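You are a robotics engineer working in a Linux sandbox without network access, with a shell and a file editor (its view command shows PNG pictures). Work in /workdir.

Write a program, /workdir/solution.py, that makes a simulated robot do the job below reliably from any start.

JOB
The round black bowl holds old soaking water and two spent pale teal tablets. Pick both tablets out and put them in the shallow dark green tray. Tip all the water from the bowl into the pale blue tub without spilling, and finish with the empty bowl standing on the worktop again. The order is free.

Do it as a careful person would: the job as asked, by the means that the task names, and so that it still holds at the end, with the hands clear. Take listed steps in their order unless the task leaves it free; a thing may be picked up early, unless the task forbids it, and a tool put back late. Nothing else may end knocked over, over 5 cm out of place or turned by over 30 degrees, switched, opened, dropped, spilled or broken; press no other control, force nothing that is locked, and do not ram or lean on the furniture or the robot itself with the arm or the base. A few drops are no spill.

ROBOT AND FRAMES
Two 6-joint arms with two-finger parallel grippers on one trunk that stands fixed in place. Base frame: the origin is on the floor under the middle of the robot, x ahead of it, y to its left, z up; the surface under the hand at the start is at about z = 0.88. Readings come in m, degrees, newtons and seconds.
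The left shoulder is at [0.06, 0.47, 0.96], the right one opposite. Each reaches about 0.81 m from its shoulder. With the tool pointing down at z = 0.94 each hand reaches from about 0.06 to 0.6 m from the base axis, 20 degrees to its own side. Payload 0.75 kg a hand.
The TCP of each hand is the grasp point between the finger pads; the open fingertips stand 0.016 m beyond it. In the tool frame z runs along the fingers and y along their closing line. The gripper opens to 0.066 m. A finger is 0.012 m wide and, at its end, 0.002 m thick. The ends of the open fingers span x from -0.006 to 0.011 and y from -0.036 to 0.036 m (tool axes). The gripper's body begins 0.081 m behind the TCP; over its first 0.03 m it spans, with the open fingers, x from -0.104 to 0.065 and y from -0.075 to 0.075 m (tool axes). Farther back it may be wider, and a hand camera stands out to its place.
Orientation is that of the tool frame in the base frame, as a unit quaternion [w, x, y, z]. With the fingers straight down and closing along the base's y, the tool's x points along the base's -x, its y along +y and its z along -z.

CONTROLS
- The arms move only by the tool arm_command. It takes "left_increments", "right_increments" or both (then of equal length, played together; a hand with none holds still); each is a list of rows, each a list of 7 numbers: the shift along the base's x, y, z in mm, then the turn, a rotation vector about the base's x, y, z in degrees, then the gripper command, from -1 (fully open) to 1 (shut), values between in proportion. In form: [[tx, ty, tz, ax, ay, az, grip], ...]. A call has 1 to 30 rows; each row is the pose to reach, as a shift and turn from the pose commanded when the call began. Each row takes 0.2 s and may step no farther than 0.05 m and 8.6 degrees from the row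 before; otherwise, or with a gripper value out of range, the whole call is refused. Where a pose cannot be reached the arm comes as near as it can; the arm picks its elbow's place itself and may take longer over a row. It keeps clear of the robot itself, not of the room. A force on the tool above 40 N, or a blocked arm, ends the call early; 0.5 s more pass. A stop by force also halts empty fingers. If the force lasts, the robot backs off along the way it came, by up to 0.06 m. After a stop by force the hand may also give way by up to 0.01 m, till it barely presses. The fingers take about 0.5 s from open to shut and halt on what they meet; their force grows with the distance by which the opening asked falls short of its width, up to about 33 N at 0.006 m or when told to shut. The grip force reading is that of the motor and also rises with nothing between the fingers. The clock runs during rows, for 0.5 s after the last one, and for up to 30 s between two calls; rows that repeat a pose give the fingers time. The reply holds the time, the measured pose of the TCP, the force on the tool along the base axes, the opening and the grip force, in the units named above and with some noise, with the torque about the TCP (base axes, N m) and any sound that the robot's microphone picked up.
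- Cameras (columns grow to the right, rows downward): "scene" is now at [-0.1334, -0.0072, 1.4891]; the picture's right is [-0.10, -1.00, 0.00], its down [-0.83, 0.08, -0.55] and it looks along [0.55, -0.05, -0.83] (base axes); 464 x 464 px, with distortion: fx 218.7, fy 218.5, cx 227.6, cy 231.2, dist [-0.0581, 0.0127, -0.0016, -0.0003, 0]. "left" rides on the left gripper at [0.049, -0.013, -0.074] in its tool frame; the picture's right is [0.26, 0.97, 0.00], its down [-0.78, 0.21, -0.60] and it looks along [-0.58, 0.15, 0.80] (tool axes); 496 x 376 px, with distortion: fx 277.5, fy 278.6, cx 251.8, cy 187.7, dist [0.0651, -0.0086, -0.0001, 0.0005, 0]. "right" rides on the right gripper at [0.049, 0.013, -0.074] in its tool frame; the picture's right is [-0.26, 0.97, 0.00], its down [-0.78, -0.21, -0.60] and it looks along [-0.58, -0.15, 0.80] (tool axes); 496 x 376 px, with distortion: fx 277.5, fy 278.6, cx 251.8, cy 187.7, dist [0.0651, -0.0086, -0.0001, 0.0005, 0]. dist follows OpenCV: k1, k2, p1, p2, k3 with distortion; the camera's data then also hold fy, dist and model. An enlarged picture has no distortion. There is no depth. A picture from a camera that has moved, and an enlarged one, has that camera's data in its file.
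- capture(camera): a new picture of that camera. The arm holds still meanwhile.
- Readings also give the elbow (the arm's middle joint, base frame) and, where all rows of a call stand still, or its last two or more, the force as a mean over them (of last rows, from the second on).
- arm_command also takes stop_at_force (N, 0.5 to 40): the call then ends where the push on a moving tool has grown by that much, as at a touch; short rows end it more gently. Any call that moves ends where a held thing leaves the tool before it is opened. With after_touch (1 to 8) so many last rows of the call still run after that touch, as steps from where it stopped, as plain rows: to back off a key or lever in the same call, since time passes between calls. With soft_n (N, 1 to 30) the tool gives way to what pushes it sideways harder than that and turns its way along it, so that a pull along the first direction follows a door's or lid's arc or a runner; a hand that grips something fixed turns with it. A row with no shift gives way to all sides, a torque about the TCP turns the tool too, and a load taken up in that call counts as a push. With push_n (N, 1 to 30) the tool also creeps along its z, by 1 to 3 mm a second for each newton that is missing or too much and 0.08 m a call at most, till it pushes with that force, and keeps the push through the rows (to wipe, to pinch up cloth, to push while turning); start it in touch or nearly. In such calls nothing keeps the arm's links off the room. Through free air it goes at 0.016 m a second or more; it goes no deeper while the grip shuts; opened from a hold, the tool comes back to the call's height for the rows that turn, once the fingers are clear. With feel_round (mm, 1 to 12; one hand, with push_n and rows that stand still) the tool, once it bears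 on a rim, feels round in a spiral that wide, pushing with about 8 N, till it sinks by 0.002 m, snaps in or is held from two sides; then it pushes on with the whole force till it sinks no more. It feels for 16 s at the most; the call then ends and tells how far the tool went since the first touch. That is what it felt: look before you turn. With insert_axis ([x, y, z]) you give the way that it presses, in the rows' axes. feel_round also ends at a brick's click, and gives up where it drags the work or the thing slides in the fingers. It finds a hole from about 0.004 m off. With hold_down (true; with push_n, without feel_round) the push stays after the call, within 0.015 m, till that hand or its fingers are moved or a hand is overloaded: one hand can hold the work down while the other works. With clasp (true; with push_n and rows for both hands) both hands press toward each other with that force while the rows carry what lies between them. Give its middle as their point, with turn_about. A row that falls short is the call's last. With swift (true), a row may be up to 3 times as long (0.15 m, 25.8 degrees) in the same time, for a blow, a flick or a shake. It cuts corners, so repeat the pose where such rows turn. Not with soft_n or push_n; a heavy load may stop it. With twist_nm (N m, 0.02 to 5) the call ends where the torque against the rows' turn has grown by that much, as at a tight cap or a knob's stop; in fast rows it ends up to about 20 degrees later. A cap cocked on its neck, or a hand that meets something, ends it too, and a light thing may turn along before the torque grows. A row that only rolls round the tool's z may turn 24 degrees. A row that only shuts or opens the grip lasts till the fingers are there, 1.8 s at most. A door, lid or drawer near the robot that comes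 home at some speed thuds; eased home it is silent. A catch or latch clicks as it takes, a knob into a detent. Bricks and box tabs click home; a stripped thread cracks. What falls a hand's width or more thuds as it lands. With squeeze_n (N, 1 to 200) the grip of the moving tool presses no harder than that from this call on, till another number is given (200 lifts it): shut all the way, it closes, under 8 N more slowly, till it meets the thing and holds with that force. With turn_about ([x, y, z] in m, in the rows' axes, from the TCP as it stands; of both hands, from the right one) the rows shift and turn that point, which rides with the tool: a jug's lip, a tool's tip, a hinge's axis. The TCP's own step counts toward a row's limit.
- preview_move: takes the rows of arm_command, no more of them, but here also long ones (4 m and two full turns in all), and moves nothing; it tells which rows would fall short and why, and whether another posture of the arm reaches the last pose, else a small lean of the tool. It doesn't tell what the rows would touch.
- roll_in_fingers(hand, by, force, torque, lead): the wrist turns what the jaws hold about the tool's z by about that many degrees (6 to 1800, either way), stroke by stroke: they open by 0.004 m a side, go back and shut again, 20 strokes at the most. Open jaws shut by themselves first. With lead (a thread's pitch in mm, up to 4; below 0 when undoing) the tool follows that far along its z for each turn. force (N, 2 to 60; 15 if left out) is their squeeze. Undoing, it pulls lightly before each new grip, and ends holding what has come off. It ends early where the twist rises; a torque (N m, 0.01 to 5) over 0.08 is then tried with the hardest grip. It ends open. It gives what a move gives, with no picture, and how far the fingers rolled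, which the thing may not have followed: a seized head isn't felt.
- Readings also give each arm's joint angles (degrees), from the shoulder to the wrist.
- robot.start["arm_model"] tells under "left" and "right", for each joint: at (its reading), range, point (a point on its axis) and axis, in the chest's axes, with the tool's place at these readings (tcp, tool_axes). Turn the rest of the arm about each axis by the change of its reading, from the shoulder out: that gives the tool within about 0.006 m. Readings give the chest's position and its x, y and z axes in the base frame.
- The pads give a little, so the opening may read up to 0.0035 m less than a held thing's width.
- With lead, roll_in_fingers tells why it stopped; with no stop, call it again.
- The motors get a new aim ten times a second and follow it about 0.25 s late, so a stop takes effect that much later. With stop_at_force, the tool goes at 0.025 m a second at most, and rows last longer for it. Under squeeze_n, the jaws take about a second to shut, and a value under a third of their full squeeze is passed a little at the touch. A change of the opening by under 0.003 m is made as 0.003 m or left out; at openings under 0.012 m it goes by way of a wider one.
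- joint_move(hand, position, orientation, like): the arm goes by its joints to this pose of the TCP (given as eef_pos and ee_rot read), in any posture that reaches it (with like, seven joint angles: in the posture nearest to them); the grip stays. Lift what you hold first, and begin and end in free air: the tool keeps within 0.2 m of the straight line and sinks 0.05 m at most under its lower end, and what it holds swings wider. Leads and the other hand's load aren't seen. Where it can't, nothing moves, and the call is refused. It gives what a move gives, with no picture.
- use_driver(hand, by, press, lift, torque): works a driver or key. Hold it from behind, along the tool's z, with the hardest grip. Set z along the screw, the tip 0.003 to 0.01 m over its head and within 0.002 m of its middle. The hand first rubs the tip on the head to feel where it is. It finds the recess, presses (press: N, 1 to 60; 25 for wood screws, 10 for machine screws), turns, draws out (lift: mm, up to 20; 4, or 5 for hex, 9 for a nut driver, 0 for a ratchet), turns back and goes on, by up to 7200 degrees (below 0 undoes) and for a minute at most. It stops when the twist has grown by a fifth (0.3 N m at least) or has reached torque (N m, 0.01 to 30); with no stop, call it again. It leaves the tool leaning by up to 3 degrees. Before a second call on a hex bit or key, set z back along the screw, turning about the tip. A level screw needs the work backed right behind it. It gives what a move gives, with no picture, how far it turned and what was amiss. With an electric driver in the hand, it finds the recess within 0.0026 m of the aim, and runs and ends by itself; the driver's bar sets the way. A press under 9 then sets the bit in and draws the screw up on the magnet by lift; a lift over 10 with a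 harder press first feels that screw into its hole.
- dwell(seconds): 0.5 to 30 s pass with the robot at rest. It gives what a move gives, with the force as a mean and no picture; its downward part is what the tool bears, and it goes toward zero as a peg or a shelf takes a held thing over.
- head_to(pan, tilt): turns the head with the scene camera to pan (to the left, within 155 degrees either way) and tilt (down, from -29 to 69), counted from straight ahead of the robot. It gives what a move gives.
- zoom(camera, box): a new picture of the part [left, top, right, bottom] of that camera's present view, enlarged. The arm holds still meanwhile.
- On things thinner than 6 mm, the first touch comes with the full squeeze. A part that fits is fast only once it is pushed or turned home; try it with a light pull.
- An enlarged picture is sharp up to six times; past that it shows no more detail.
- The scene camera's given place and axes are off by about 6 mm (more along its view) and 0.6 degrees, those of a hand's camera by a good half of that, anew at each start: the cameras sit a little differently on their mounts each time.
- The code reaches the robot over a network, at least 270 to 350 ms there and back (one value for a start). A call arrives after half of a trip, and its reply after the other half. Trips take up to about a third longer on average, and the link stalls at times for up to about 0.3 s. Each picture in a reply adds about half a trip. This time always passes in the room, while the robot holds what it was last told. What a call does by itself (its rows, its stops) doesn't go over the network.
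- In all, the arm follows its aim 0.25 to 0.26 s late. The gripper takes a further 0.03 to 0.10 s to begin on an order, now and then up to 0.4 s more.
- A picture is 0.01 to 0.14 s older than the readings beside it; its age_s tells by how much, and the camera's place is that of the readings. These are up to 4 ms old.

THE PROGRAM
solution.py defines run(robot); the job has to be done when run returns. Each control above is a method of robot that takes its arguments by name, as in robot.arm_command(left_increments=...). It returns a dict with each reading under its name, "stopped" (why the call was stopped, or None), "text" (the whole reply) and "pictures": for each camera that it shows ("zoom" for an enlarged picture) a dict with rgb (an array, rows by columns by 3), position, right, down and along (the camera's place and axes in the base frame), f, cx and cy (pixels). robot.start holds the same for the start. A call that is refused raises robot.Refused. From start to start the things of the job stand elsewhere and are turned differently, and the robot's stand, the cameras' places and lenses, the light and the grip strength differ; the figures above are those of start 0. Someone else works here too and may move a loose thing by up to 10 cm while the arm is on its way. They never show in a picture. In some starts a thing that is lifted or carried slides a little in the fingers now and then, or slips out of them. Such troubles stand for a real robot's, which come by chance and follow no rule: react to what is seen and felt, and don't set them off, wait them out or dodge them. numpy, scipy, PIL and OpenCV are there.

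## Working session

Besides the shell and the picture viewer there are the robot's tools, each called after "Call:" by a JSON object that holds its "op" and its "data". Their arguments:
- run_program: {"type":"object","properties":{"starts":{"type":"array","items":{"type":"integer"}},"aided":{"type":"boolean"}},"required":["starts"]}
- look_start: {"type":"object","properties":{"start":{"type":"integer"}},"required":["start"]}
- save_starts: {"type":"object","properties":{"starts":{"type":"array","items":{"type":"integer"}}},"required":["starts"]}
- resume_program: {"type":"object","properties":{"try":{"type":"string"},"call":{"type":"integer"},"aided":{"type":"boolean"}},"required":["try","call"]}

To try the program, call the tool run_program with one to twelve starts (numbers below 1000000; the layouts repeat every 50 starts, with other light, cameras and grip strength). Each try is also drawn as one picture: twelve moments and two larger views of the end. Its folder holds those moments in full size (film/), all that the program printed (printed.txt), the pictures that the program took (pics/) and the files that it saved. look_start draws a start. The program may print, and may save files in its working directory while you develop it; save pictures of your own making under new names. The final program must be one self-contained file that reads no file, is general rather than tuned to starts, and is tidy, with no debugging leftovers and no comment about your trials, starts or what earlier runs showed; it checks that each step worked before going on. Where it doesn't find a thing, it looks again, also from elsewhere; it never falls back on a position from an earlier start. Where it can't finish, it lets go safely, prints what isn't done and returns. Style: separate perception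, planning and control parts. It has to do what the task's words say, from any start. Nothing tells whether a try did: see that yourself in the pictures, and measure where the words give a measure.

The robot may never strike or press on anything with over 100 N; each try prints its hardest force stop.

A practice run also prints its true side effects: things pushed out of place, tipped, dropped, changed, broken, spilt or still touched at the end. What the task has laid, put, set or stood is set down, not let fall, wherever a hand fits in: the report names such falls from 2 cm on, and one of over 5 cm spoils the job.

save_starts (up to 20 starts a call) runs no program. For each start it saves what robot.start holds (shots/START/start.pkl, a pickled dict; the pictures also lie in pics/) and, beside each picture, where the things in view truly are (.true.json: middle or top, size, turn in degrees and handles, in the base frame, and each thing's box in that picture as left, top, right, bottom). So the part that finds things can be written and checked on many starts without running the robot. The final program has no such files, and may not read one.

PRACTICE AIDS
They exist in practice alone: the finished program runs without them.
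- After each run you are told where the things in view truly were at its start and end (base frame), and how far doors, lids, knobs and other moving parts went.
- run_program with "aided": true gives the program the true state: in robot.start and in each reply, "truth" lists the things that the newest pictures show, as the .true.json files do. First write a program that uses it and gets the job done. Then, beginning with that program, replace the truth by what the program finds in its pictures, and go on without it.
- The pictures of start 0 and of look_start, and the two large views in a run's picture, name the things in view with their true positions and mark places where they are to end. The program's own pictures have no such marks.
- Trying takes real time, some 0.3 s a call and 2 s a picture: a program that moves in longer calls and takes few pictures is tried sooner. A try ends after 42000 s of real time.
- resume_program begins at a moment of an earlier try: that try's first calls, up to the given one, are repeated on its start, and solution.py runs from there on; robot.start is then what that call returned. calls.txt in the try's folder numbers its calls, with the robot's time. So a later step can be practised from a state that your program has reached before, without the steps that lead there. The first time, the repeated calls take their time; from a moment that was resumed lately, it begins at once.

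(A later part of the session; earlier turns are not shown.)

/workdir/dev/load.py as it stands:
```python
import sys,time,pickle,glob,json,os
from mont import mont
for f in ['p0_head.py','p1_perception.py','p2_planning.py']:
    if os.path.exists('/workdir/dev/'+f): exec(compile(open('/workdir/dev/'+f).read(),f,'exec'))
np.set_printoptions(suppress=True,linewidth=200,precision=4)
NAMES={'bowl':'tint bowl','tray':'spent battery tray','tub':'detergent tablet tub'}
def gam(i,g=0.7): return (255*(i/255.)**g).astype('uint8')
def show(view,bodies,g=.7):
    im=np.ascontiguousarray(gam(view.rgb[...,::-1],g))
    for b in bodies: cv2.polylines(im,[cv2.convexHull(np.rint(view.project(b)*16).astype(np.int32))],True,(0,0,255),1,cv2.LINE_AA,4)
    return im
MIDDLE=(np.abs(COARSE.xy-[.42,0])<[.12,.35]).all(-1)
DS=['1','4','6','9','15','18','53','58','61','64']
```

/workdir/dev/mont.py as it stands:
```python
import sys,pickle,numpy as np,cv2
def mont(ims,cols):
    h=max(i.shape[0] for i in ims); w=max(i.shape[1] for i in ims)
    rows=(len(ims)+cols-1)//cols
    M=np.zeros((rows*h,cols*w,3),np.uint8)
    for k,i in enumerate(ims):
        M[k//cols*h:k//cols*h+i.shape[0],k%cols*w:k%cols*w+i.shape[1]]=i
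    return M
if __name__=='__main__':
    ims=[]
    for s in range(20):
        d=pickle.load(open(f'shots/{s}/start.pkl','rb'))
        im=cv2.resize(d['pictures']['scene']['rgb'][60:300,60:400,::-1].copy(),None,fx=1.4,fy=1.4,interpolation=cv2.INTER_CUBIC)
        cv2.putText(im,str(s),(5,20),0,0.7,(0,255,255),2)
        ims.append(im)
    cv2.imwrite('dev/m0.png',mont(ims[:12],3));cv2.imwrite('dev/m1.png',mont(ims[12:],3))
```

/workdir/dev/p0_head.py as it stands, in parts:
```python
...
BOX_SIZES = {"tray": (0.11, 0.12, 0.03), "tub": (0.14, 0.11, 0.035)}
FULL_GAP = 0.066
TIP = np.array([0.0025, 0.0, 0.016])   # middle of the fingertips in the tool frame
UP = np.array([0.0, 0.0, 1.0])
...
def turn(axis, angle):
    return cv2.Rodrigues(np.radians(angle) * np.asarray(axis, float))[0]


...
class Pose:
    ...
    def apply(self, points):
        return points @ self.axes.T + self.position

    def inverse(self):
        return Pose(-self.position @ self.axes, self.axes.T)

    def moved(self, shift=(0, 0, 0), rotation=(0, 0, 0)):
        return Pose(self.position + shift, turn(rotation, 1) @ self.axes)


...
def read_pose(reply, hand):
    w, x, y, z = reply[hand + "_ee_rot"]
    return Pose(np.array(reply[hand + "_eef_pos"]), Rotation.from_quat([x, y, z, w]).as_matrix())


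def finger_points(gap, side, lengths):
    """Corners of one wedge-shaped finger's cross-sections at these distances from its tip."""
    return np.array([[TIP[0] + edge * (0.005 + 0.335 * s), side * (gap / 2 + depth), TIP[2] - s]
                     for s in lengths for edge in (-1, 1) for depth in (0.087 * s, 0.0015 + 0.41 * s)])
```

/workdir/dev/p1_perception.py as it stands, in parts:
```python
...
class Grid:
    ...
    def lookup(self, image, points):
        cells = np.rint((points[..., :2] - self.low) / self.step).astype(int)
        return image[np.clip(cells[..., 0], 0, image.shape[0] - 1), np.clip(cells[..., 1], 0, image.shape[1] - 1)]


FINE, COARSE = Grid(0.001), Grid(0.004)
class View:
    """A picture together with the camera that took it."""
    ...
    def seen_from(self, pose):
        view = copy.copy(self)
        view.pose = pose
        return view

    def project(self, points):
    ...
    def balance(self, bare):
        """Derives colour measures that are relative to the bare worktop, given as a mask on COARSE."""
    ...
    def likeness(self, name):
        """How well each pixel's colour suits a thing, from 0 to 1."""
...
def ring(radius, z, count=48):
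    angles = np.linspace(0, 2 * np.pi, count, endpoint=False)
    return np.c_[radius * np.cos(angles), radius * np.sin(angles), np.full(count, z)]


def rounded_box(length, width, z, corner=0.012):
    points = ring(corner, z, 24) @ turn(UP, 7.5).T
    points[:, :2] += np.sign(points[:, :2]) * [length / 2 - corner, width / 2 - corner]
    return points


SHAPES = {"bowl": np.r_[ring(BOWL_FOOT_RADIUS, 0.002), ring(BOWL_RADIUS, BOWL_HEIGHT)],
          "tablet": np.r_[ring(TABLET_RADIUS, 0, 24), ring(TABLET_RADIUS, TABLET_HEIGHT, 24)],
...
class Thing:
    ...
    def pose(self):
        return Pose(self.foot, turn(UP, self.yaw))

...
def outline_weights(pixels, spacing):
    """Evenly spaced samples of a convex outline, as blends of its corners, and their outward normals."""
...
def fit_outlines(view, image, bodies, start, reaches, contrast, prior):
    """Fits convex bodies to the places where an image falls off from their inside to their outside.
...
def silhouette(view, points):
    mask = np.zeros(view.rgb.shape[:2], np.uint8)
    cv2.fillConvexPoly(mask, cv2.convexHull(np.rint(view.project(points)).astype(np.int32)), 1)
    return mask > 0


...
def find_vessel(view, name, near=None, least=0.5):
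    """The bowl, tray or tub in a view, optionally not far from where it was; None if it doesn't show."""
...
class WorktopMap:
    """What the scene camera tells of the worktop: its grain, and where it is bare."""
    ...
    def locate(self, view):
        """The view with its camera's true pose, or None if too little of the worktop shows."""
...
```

View /workdir/dev/v.png

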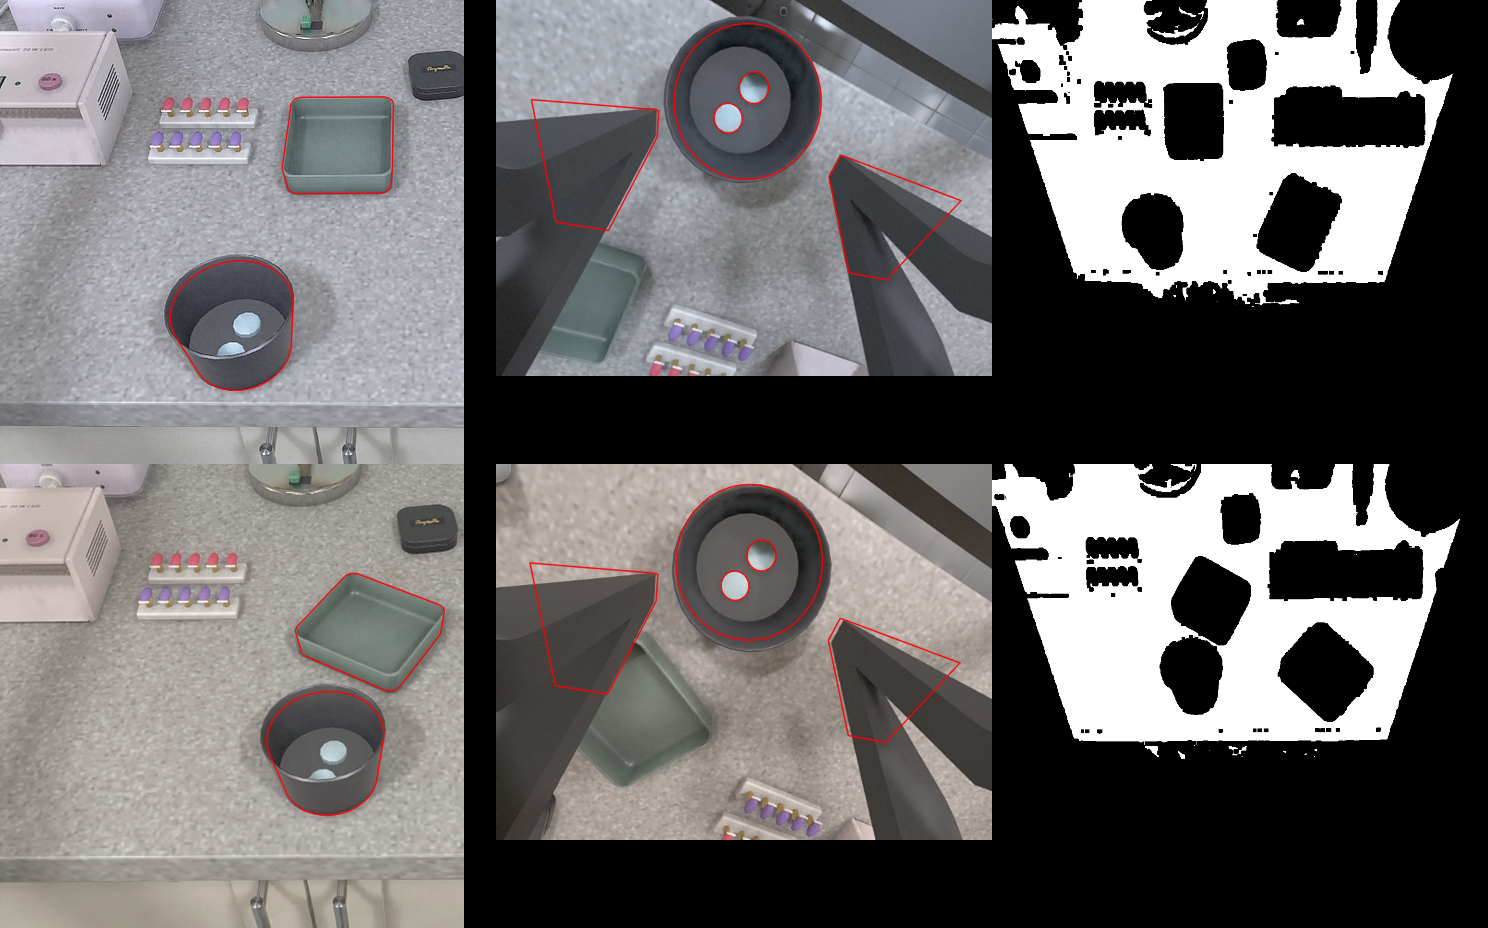

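```bash
cd /workdir/dev && cat > t10.py <<'E'
from load import *
FD=[]
for f in DS:
    L=pickle.load(open(f'../runs/005_start{f}/log.pkl','rb'))
    v=View(L['all']).balance(MIDDLE); tiles=[View(p).balance(MIDDLE) for p in L['tiles']]
    M=WorktopMap(tiles+[v]); w=View(L['wide']).balance(MIDDLE)
    T={t['name']:t for t in L['truth']}; b=find_vessel(w,'bowl'); off=b.foot[:2]-T['tint bowl']['centre'][:2]
    t=tiles[0]
    bowl=lambda x:[np.r_[ring(x[3],.002),ring(x[2],x[4])]+[x[0],x[1],.88]]
    x,s=fit_outlines(t,-t.brightness,bowl,[*b.foot[:2],.051,.042,.06],(10,5,3),.1,np.array([.02,.02,.01,.01,.002]))
    out=[f,'scene bowl',(x[2:]*1000).round(1),round(s,2)]
    for n in ['tray','tub']:
        g=Thing(n,np.array([*(T[NAMES[n]]['centre'][:2]+off),.88]),T[NAMES[n]]['yaw']); t=tiles[int(g.foot[1]<0)]
        box=lambda x:[Pose(np.array([x[0],x[1],.88]),turn(UP,x[2])).apply(np.r_[rounded_box(x[3]-x[5],x[4]-x[5],.002,x[6]),rounded_box(x[3],x[4],BOX_SIZES[n][2],x[6])])]
        x,s=fit_outlines(t,t.likeness(n),box,[*g.foot[:2],g.yaw,*BOX_SIZES[n][:2],.004,.012],(15,5,3),.3,np.array([.02,.02,10,.01,.01,.01,.01]))
        out+=[n,(x[3:]*1000).round(1),round(s,2)]
    for k,(h,m,p,tr) in enumerate(L['hand']):
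        W=M.locate(View(p)); s0=L['start']; nom=read_pose(s0,h).inverse()@View(s0['pictures'][h]).pose
        if k%2==0: FD.append((W,nom,m[h+'_finger_gap'],f,h))
        if k==1:
            x,s=fit_outlines(W,-W.brightness,bowl,[*b.foot[:2],.051,.042,.06],(10,5,3),.1,np.array([.02,.02,.01,.001,.0001]))
            out+=['hand',(x[2]*1000).round(1),round(s,2),((x[:2]-b.foot[:2])*1000).round(1)]
    print(*out)
pickle.dump([(W.brightness,W.rgb,W.lens,W.dist,n.position,n.axes,g,f,h) for W,n,g,f,h in FD],open('fd.pkl','wb'))
E
python t10.py
cat > t11.py <<'E'
from load import *
D=pickle.load(open('fd.pkl','rb'))
def fp(gap,side,lengths,k):
    return np.array([[ (k[0]+k[2]*s if e>0 else k[1]-k[3]*s), side*(gap/2+d), .016-s] for s in lengths for e in (-1,1) for d in (k[4]+k[5]*s,k[6]+k[7]*s)])
V=[]
for br,rgb,lens,dist,p,R,g,f,h in D:
    v=View.__new__(View); v.brightness=br; v.rgb=rgb; v.lens=lens; v.dist=dist; v.pose=Pose(p,R); V.append((v,g))
k=np.array([.0075,-.0025,.25,.335,0,.087,.0015,.41]); k0=k.copy(); C=np.zeros((len(V),6)); pr=np.array([.003]*3+[.3]*3)
LEN=(0,.035)
def body(v,g,c,k,side): return (v.pose@v.pose.moved(c[:3],c[3:]).inverse()).apply(fp(g,side,LEN,k))
for reach in (25,14,8,4,3,3):
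    obs=[]
    for i,(v,g) in enumerate(V):
        for side in (-1,1):
            B=body(v,g,C[i],k,side); w,n=outline_weights(v.project(B),3.0); o=v.project(w@B)
            st=np.arange(-reach-3,reach+3.1,.25); ln=o[:,None]+n[:,None]*st[:,None]
            pf=ndimage.map_coordinates(-v.brightness,[ln[...,1],ln[...,0]],order=1,cval=np.nan); fl=np.nan_to_num(-ndimage.gaussian_filter1d(pf,4,axis=1,order=1))[:,12:-12]
            ok=(fl.max(1)>.02)&((w@fp(g,side,LEN,k))[:,2]>-.0185); obs.append((i,side,w[ok],n[ok],(o+n*st[fl.argmax(1)+12][:,None])[ok]))
    def res(x):
        kk=x[:8];CC=x[8:].reshape(-1,6)
        return np.concatenate([((V[i][0].project(w@body(*V[i],CC[i],kk,side))-e)*n).sum(1) for i,side,w,n,e in obs]+[(CC/pr).ravel()*.7,(kk-k0)/[.002,.002,.1,.1,.0005,.03,.0005,.05]])
    o=least_squares(res,np.r_[k,C.ravel()],loss='soft_l1',f_scale=.7,x_scale=np.r_[[.001,.001,.03,.03,.001,.03,.001,.03],np.tile(pr,len(V))],max_nfev=8)
    k=o.x[:8];C=o.x[8:].reshape(-1,6); print(reach,k.round(4),np.median(np.abs(o.fun)).round(2),np.mean(np.abs(o.fun)<1).round(2))
print((C*[1000,1000,1000,1,1,1]).round(1)); print((C*[1000,1000,1000,1,1,1]).mean(0))
cv2.imwrite('v.png',mont([show(v,[body(v,g,C[i],k,s) for s in (-1,1)]) for i,(v,g) in list(enumerate(V))[:2]],2))
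E
time python t11.py
```

```text
1 scene bowl [52.8 43.6 64.8] 0.99 tray [112.1 121.5   7.1  10. ] 0.99 tub [144.8 112.9   2.1  12.1] 1.0 hand 54.3 0.91 [ 2.6 -0.7]
4 scene bowl [51.5 42.5 62.9] 0.98 tray [105.5 118.7   4.1  10.1] 1.0 tub [138.6 105.9   2.1   7.8] 0.98 hand 51.4 0.84 [ 0.3 -0.5]
6 scene bowl [50.3 41.7 63.6] 0.65 tray [105.2 117.3   4.6   8.1] 1.0 tub [136.4 107.3   2.3   7.4] 0.98 hand 51.4 0.45 [-0.2 -0.9]
9 scene bowl [50.7 41.8 62.6] 0.98 tray [103.6 115.4   4.1   7.9] 1.0 tub [136.8 107.2   1.7   8.3] 1.0 hand 50.8 0.82 [ 0.2 -1.2]
15 scene bowl [50.8 41.9 62.7] 0.99 tray [108.3 115.    4.   11.7] 1.0 tub [137.2 108.3   1.3   9.6] 1.0 hand 50.8 0.71 [ 0.2 -0.4]
18 scene bowl [51.9 42.8 63.7] 0.97 tray [109.4 116.7   2.6  11.9] 1.0 tub [143.7 104.9  16.9   1. ] 0.9 hand 51.8 0.84 [2.6 0.2]
53 scene bowl [50.6 41.8 63.1] 0.94 tray [107.6 113.    3.9  11.9] 1.0 tub [139.2 105.6   2.1  11.9] 1.0 hand 51.3 0.63 [-1.4 -1.7]
58 scene bowl [51.3 42.6 63. ] 0.97 tray [105.7 116.4   3.9   6.6] 1.0 tub [139.8 106.9   0.8  10.7] 1.0 hand 51.7 0.76 [-0.3 -1.5]
61 scene bowl [52.1 43.3 64. ] 0.96 tray [110.8 118.3   5.2  11.6] 1.0 tub [136.7 111.1  -1.3  14.1] 0.9 hand 52.7 0.84 [ 1.3 -0.6]
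64 scene bowl [51.5 42.3 63.3] 0.98 tray [106.5 118.8   4.   11.7] 1.0 tub [134.4 105.4  -1.    9.7] 0.96 hand 52.0 0.96 [-0.1 -1.3]
25 [ 0.0087 -0.0021  0.2137  0.336   0.0005  0.0905  0.0019  0.4014] 0.57 0.67
14 [ 0.0085 -0.0016  0.2097  0.3342  0.0003  0.0881  0.0022  0.407 ] 0.27 0.85
8 [ 0.0085 -0.0014  0.2072  0.3359  0.0001  0.0874  0.0023  0.414 ] 0.16 0.95
4 [ 0.0085 -0.0014  0.2062  0.338   0.0001  0.088   0.0022  0.4182] 0.12 0.99
3 [ 0.0086 -0.0013  0.2106  0.3338 -0.      0.0858  0.0017  0.4047] 0.08 0.99
3 [ 0.0086 -0.0014  0.2111  0.3338  0.      0.0858  0.0017  0.4022] 0.02 0.99
[[-0.  -0.4  3.  -0.2  0.  -0.1]
 [-1.  -2.  -9.5  0.3  0.3 -0.1]
 [-2.8 -0.3  2.7  0.2 -0.4 -0. ]
 [-1.7 -1.9  2.5  0.4 -0.1  0.1]
 [-3.6  2.1 -1.1 -0.1 -0.3  0. ]
 [ 2.4 -2.   0.2 -0.1  0.2  0.2]
 [-1.3  1.8 -2.5 -0.1  0.1 -0.2]
 [ 2.  -0.   0.  -0.5  0.5  0.3]
 [-8.   2.1  1.8  0.1 -0.1  0.1]
 [-1.   0.6 -2.  -0.2 -0.   0.5]
 [-8.   3.3  3.7  0.   0.2 -0.3]
 [ 1.4 -2.  -5.6 -0.   0.1  0.3]
 [-6.   2.5  2.8 -0.1 -0.1 -0.1]
 [ 0.2  3.6  2.8 -0.2 -0.  -0.1]
 [ 1.  -1.7 -1.7  0.1  0.1 -0.2]
 [ 3.4  2.6 -5.9 -0.3 -0.1 -0. ]
 [ 1.1  0.8  0.2  0.1 -0.2  0.1]
 [-0.4 -0.1  3.5  0.1 -0.1  0. ]
 [-1.7  2.1  1.6 -0.2  0.1 -0.4]
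 [ 2.3 -0.4 -1.1 -0.6 -0.2  0.3]]
[-1.0882  0.5411 -0.2222 -0.0666 -0.0048  0.0216]
real	0m11.092s
user	0m14.808s
sys	0m0.147s
```

View /workdir/dev/v.png

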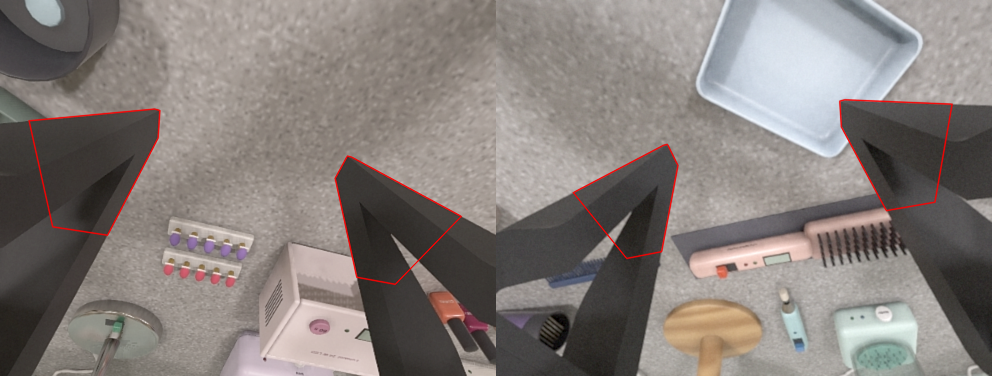

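```bash
cd /workdir/dev && python - <<'E'
s=open('p0_head.py').read()
a=s.index('    return np.array([[TIP[0] + edge'); 
s=s[:a]+'''    return np.array([[x, side * (gap / 2 + depth), TIP[2] - s] for s in lengths
                     for x in (TIP[0] - 0.005 - 0.334 * s, TIP[0] + 0.005 + 0.211 * s)
                     for depth in (0.086 * s, 0.0017 + 0.402 * s)])


'''
s=s.replace('TIP = np.array([0.0025,','TIP = np.array([0.0036,')
open('p0_head.py','w').write(s)
E
cat > t12.py <<'E'
from load import *
D=[]
for f in DS:
    L=pickle.load(open(f'../runs/005_start{f}/log.pkl','rb')); T={t['name']:t for t in L['truth']}
    tiles=[View(p).balance(MIDDLE) for p in L['tiles']]; w=View(L['wide']).balance(MIDDLE)
    b=find_vessel(w,'bowl'); off=np.r_[b.foot[:2]-T['tint bowl']['centre'][:2],0]
    D.append((tiles,{n:Pose(np.r_[T[NAMES[n]]['centre'][:2],.88],turn(UP,T[NAMES[n]]['yaw'])) for n in NAMES},off))
def shape(n,k):
    if n=='bowl': return np.r_[ring(k[1],k[3]),ring(k[0],k[2])]
    a=k[4:9] if n=='tray' else k[9:14]
    return np.r_[rounded_box(a[0]-a[3],a[1]-a[3],.002,a[4]),rounded_box(a[0],a[1],a[2],a[4])]
def feat(v,n): 
    return {'bowl':-v.brightness,'tray':-v.brightness+2*v.teal,'tub':v.brightness+3*v.teal}[n]
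k=np.array([.0512,.0423,.062,.002,.11,.12,.03,.004,.011,.14,.11,.035,.004,.011]);k0=k.copy()
C=np.array([np.r_[-d[2],0,0,0] for d in D]); pr=np.array([.012]*3+[.6]*3)
cam=lambda v,c:v.seen_from(v.pose.moved(c[:3],c[3:]))
for reach in (14,8,4,3):
    obs=[]
    for i,(tiles,P,_) in enumerate(D):
        for n in P:
            t=tiles[int(P[n].position[1]<0)]; v=cam(t,C[i]); B=P[n].apply(shape(n,k)); w,nn=outline_weights(v.project(B),4.0); o=v.project(w@B)
            st=np.arange(-reach-3,reach+3.1,.25); ln=o[:,None]+nn[:,None]*st[:,None]
            pf=ndimage.map_coordinates(feat(t,n),[ln[...,1],ln[...,0]],order=1,cval=np.nan); fl=np.nan_to_num(-ndimage.gaussian_filter1d(pf,4,axis=1,order=1))[:,12:-12]
            ok=fl.max(1)>.01; obs.append((i,t,n,w[ok],nn[ok],(o+nn*st[fl.argmax(1)+12][:,None])[ok]))
    def res(x):
        kk=x[:14];CC=x[14:].reshape(-1,6)
        return np.concatenate([((cam(t,CC[i]).project(w@D[i][1][n].apply(shape(n,kk)))-e)*nn).sum(1) for i,t,n,w,nn,e in obs]+[(CC/pr).ravel(),(kk-k0)/.003])
    o=least_squares(res,np.r_[k,C.ravel()],loss='soft_l1',f_scale=.7,x_scale=np.r_[[.001]*14,np.tile(pr,len(D))],max_nfev=8)
    k=o.x[:14];C=o.x[14:].reshape(-1,6); print(reach,(k*1000).round(1),np.median(np.abs(o.fun)).round(2),np.mean(np.abs(o.fun)<1).round(2))
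for d,c in zip(D,C): print((c[:3]@d[0][0].pose.axes*1000).round(1),c[3:].round(2))
E
time python t12.py
```

```text
14 [ 51.3  42.9  61.9   1.7 109.8 119.8  30.    4.2  11.1 140.  110.   34.9   4.   11. ] 0.69 0.61
8 [ 51.2  43.4  61.6   1.2 109.2 119.2  30.1   4.4  11.1 140.1 110.2  34.6   3.8  10.9] 0.43 0.77
4 [ 51.6  42.7  58.3  -3.1 105.  114.7  30.9  -2.4  10.6 140.6 110.5  31.2   1.   12.2] 0.23 0.9
3 [ 51.6  42.6  58.3  -3.1 104.8 114.6  31.3  -2.3  10.5 140.3 110.1  31.3   0.5  12.2] 0.24 0.91
[ 8.3  9.9 18.3] [ 0.71 -0.03 -0.12]
[-2.1  7.4  0.4] [-0.24 -0.3  -0.64]
[ 8.   0.1 -2.6] [ 0.3   0.03 -0.47]
[-1.6  0.1 -3.8] [-0.05 -0.32 -0.12]
[ 6.5  0.9 -1.1] [-0.18 -0.52 -0.3 ]
[ 4.4 12.5 -0.3] [-0.3  -0.16  0.33]
[-1.4  7.2 -3.1] [ 1.11 -0.82  0.  ]
[-1.9  3.7  4.3] [ 0.69 -0.36 -0.17]
[-2.7  6.5 16. ] [ 0.31 -0.58  0.22]
[ 8.   7.5 -1.9] [ 0.19 -0.18  0.02]
real	0m7.201s
user	0m9.276s
sys	0m0.112s
```

```bash
cd /workdir/dev && sed -i 's/^BOWL_RADIUS, BOWL_FOOT_RADIUS, BOWL_HEIGHT, WALL = .*/BOWL_RADIUS, BOWL_FOOT_RADIUS, BOWL_HEIGHT, WALL = 0.0515, 0.0425, 0.061, 0.002/' p0_head.py && sed -i 's/ring(BOWL_FOOT_RADIUS, 0.002)/ring(BOWL_FOOT_RADIUS, 0)/' p1_perception.py
cat > t13.py <<'E'
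from load import *
ims=[]
for f in DS:
    L=pickle.load(open(f'../runs/005_start{f}/log.pkl','rb')); T={t['name']:t for t in L['truth']}
    w=View(L['all']).balance(MIDDLE); b=find_vessel(View(L['wide']).balance(MIDDLE),'bowl'); off=b.foot[:2]-T['tint bowl']['centre'][:2]
    out=[f]
    for n in NAMES:
        m=silhouette(w,Thing(n,np.r_[T[NAMES[n]]['centre'][:2]+off,.88],T[NAMES[n]]['yaw']).points)
        out+=[n]+['%.2f/%.2f'%tuple(np.percentile(x[m],[15,85])) for x in (w.light,w.greenness,w.blueness)]+['L%.2f'%w.likeness(n)[m].mean()]
    print(*out)
    if f in('53','1','15','18'):
        ims.append((np.dstack([w.likeness('tub'),w.likeness('tray'),w.likeness('bowl')])*255).astype('uint8')[::4,::4].repeat(3,0).repeat(3,1))
        tiles=[View(p).balance(MIDDLE) for p in L['tiles']]; M=WorktopMap(tiles+[w])
        e=np.sqrt(cv2.GaussianBlur(M.grain**2,(0,0),6)/(cv2.GaussianBlur(M.plain*1.,(0,0),6)+1e-3)); print('   energy',np.median(FINE.lookup(e,COARSE.xy)[MIDDLE]))
        ims.append(cv2.resize(cv2.cvtColor(np.clip(e*M.plain*8000,0,255).astype('uint8')[::-1,::-1],cv2.COLOR_GRAY2BGR),None,fx=.35,fy=.35,interpolation=cv2.INTER_AREA))
cv2.imwrite('v.png',mont(ims,4))
E
python t13.py
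```

```text
1 bowl -1.27/-0.66 -0.00/0.05 0.03/0.10 L0.89 tray -0.67/-0.42 0.14/0.18 -0.05/-0.03 L0.91 tub 0.06/0.41 0.09/0.11 0.08/0.11 L0.93
   energy 0.030571774589431774
4 bowl -1.30/-0.63 0.00/0.05 0.05/0.12 L0.87 tray -0.72/-0.42 0.13/0.18 -0.04/-0.02 L0.89 tub 0.15/0.38 0.08/0.11 0.07/0.10 L0.96
6 bowl -1.26/-0.58 -0.00/0.04 0.03/0.10 L0.86 tray -0.65/-0.35 0.13/0.18 -0.05/-0.03 L0.89 tub 0.07/0.38 0.09/0.11 0.07/0.10 L0.95
9 bowl -1.31/-0.52 0.00/0.05 0.04/0.11 L0.84 tray -0.71/-0.38 0.12/0.18 -0.05/-0.02 L0.86 tub 0.15/0.39 0.09/0.12 0.07/0.10 L0.97
15 bowl -1.33/-0.60 0.00/0.04 0.03/0.10 L0.87 tray -0.70/-0.34 0.14/0.19 -0.05/-0.03 L0.90 tub 0.16/0.43 0.09/0.12 0.09/0.12 L0.97
   energy 0.03292500462677643
18 bowl -1.26/-0.59 0.01/0.06 0.04/0.12 L0.86 tray -0.68/-0.37 0.14/0.18 -0.04/-0.02 L0.91 tub 0.15/0.38 0.07/0.11 -0.02/0.09 L0.85
   energy 0.029497308773752992
53 bowl -1.29/-0.46 -0.00/0.04 0.04/0.11 L0.82 tray -0.68/-0.36 0.12/0.18 -0.05/-0.02 L0.88 tub 0.10/0.42 0.09/0.11 0.07/0.10 L0.96
   energy 0.02968997430551225
58 bowl -1.30/-0.53 -0.00/0.04 0.03/0.10 L0.84 tray -0.64/-0.37 0.13/0.18 -0.05/-0.03 L0.90 tub 0.12/0.41 0.09/0.11 0.09/0.11 L0.98
61 bowl -1.28/-0.63 0.00/0.06 0.04/0.12 L0.87 tray -0.73/-0.38 0.15/0.19 -0.04/-0.02 L0.91 tub 0.09/0.42 0.09/0.11 0.05/0.10 L0.93
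64 bowl -1.23/-0.59 0.00/0.06 0.04/0.11 L0.86 tray -0.67/-0.36 0.15/0.18 -0.04/-0.02 L0.92 tub 0.11/0.38 0.07/0.11 0.01/0.09 L0.90
```

View /workdir/dev/v.png

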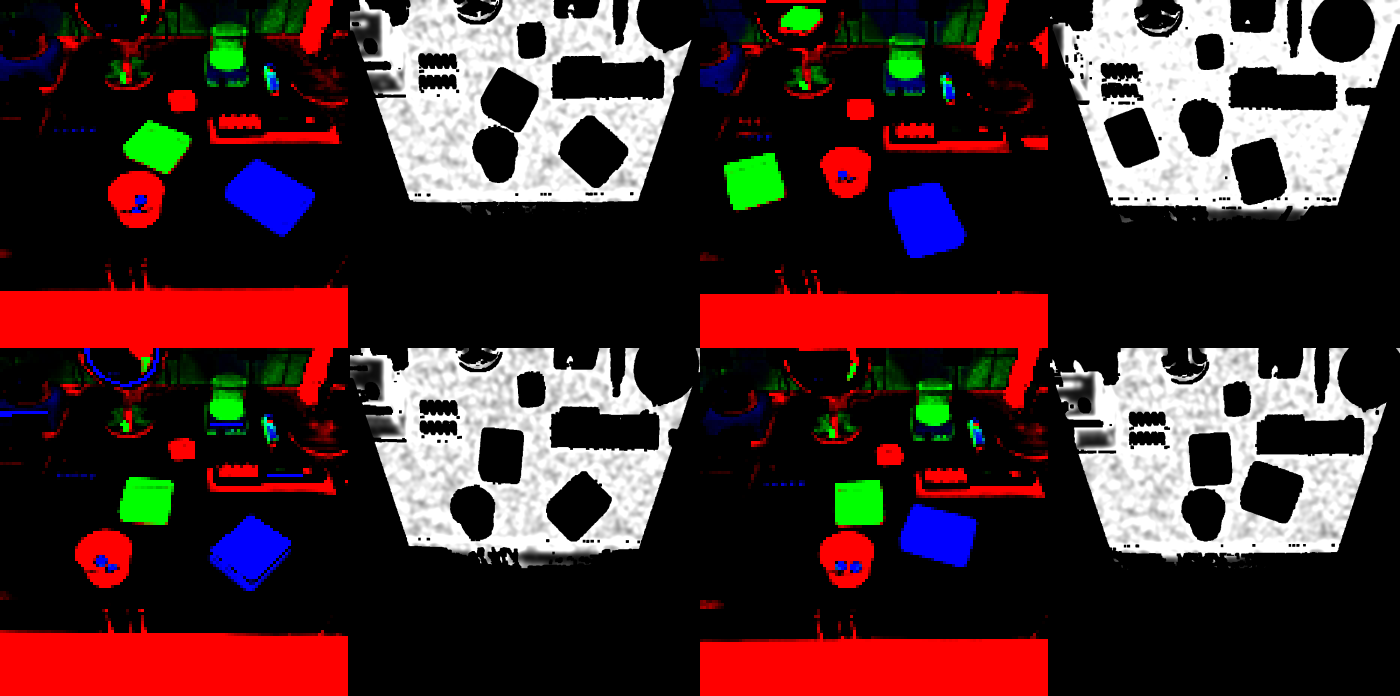

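```bash
cd /workdir; ls; ls dev; echo ------; cat dev/p0_head.py
```

```text
dev
pics
runs
shots
solution.py
start0
fd.pkl
kin.py
lib.py
load.py
m0.png
m1.png
mont.py
p0_head.py
p1_perception.py
reg.py
regs003.pkl
t1.py
t10.py
t11.py
t12.py
t13.py
t2.py
t3.py
t4.py
t5.py
t6.py
t7.py
t8.py
t9.py
v.png
v2.png
------
"""Move two tablets from a bowl of water to a tray, empty the bowl into a tub, and stand it back.

Perception: the scene camera maps the worktop. A hand camera matches the worktop's speckle against
that map, which tells where the hand truly is; things are found by fitting their outlines.
Planning: grasps and the pour are chosen among candidates by reach and clearance.
Control: moves are closed on the readings, and every step is checked before the next one.
"""
import copy
import itertools
from dataclasses import dataclass

import cv2
import numpy as np
from scipy import ndimage
from scipy.optimize import least_squares
from scipy.spatial.transform import Rotation

# Sizes are in metres and angles in degrees.
WORKTOP = 0.88
FLOOR = 0.005                       # thickness of a vessel's floor
BOWL_RADIUS, BOWL_FOOT_RADIUS, BOWL_HEIGHT, WALL = 0.0515, 0.0425, 0.061, 0.002
TABLET_RADIUS, TABLET_HEIGHT = 0.012, 0.007
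BOX_SIZES = {"tray": (0.11, 0.12, 0.03), "tub": (0.14, 0.11, 0.035)}
FULL_GAP = 0.066
TIP = np.array([0.0036, 0.0, 0.016])   # middle of the fingertips in the tool frame
UP = np.array([0.0, 0.0, 1.0])
HANDS = ("left", "right")


class Trouble(Exception):
    """A step did not work."""


def unit(v):
    return v / np.maximum(np.linalg.norm(v, axis=-1, keepdims=True), 1e-9)


def heading(angle):
    return np.array([np.cos(np.radians(angle)), np.sin(np.radians(angle)), 0.0])


def bearing(v):
    return np.degrees(np.arctan2(v[1], v[0]))


def turn(axis, angle):
    return cv2.Rodrigues(np.radians(angle) * np.asarray(axis, float))[0]


def turn_between(start, end):
    """Rotation vector, in degrees, that takes one orientation to another."""
    return Rotation.from_matrix(end @ start.T).as_rotvec(degrees=True)


@dataclass
class Pose:
    position: np.ndarray
    axes: np.ndarray

    def __matmul__(self, other):
        return Pose(self.apply(other.position), self.axes @ other.axes)

    def apply(self, points):
        return points @ self.axes.T + self.position

    def inverse(self):
        return Pose(-self.position @ self.axes, self.axes.T)

    def moved(self, shift=(0, 0, 0), rotation=(0, 0, 0)):
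        return Pose(self.position + shift, turn(rotation, 1) @ self.axes)


def tip_pose(tip, axes):
    """Tool pose that has the fingertips at a point."""
    return Pose(tip - axes @ TIP, axes)


def read_pose(reply, hand):
    w, x, y, z = reply[hand + "_ee_rot"]
    return Pose(np.array(reply[hand + "_eef_pos"]), Rotation.from_quat([x, y, z, w]).as_matrix())


def finger_points(gap, side, lengths):
    """Corners of one wedge-shaped finger's cross-sections at these distances from its tip."""
    return np.array([[x, side * (gap / 2 + depth), TIP[2] - s] for s in lengths
                     for x in (TIP[0] - 0.005 - 0.334 * s, TIP[0] + 0.005 + 0.211 * s)
                     for depth in (0.086 * s, 0.0017 + 0.402 * s)])
```

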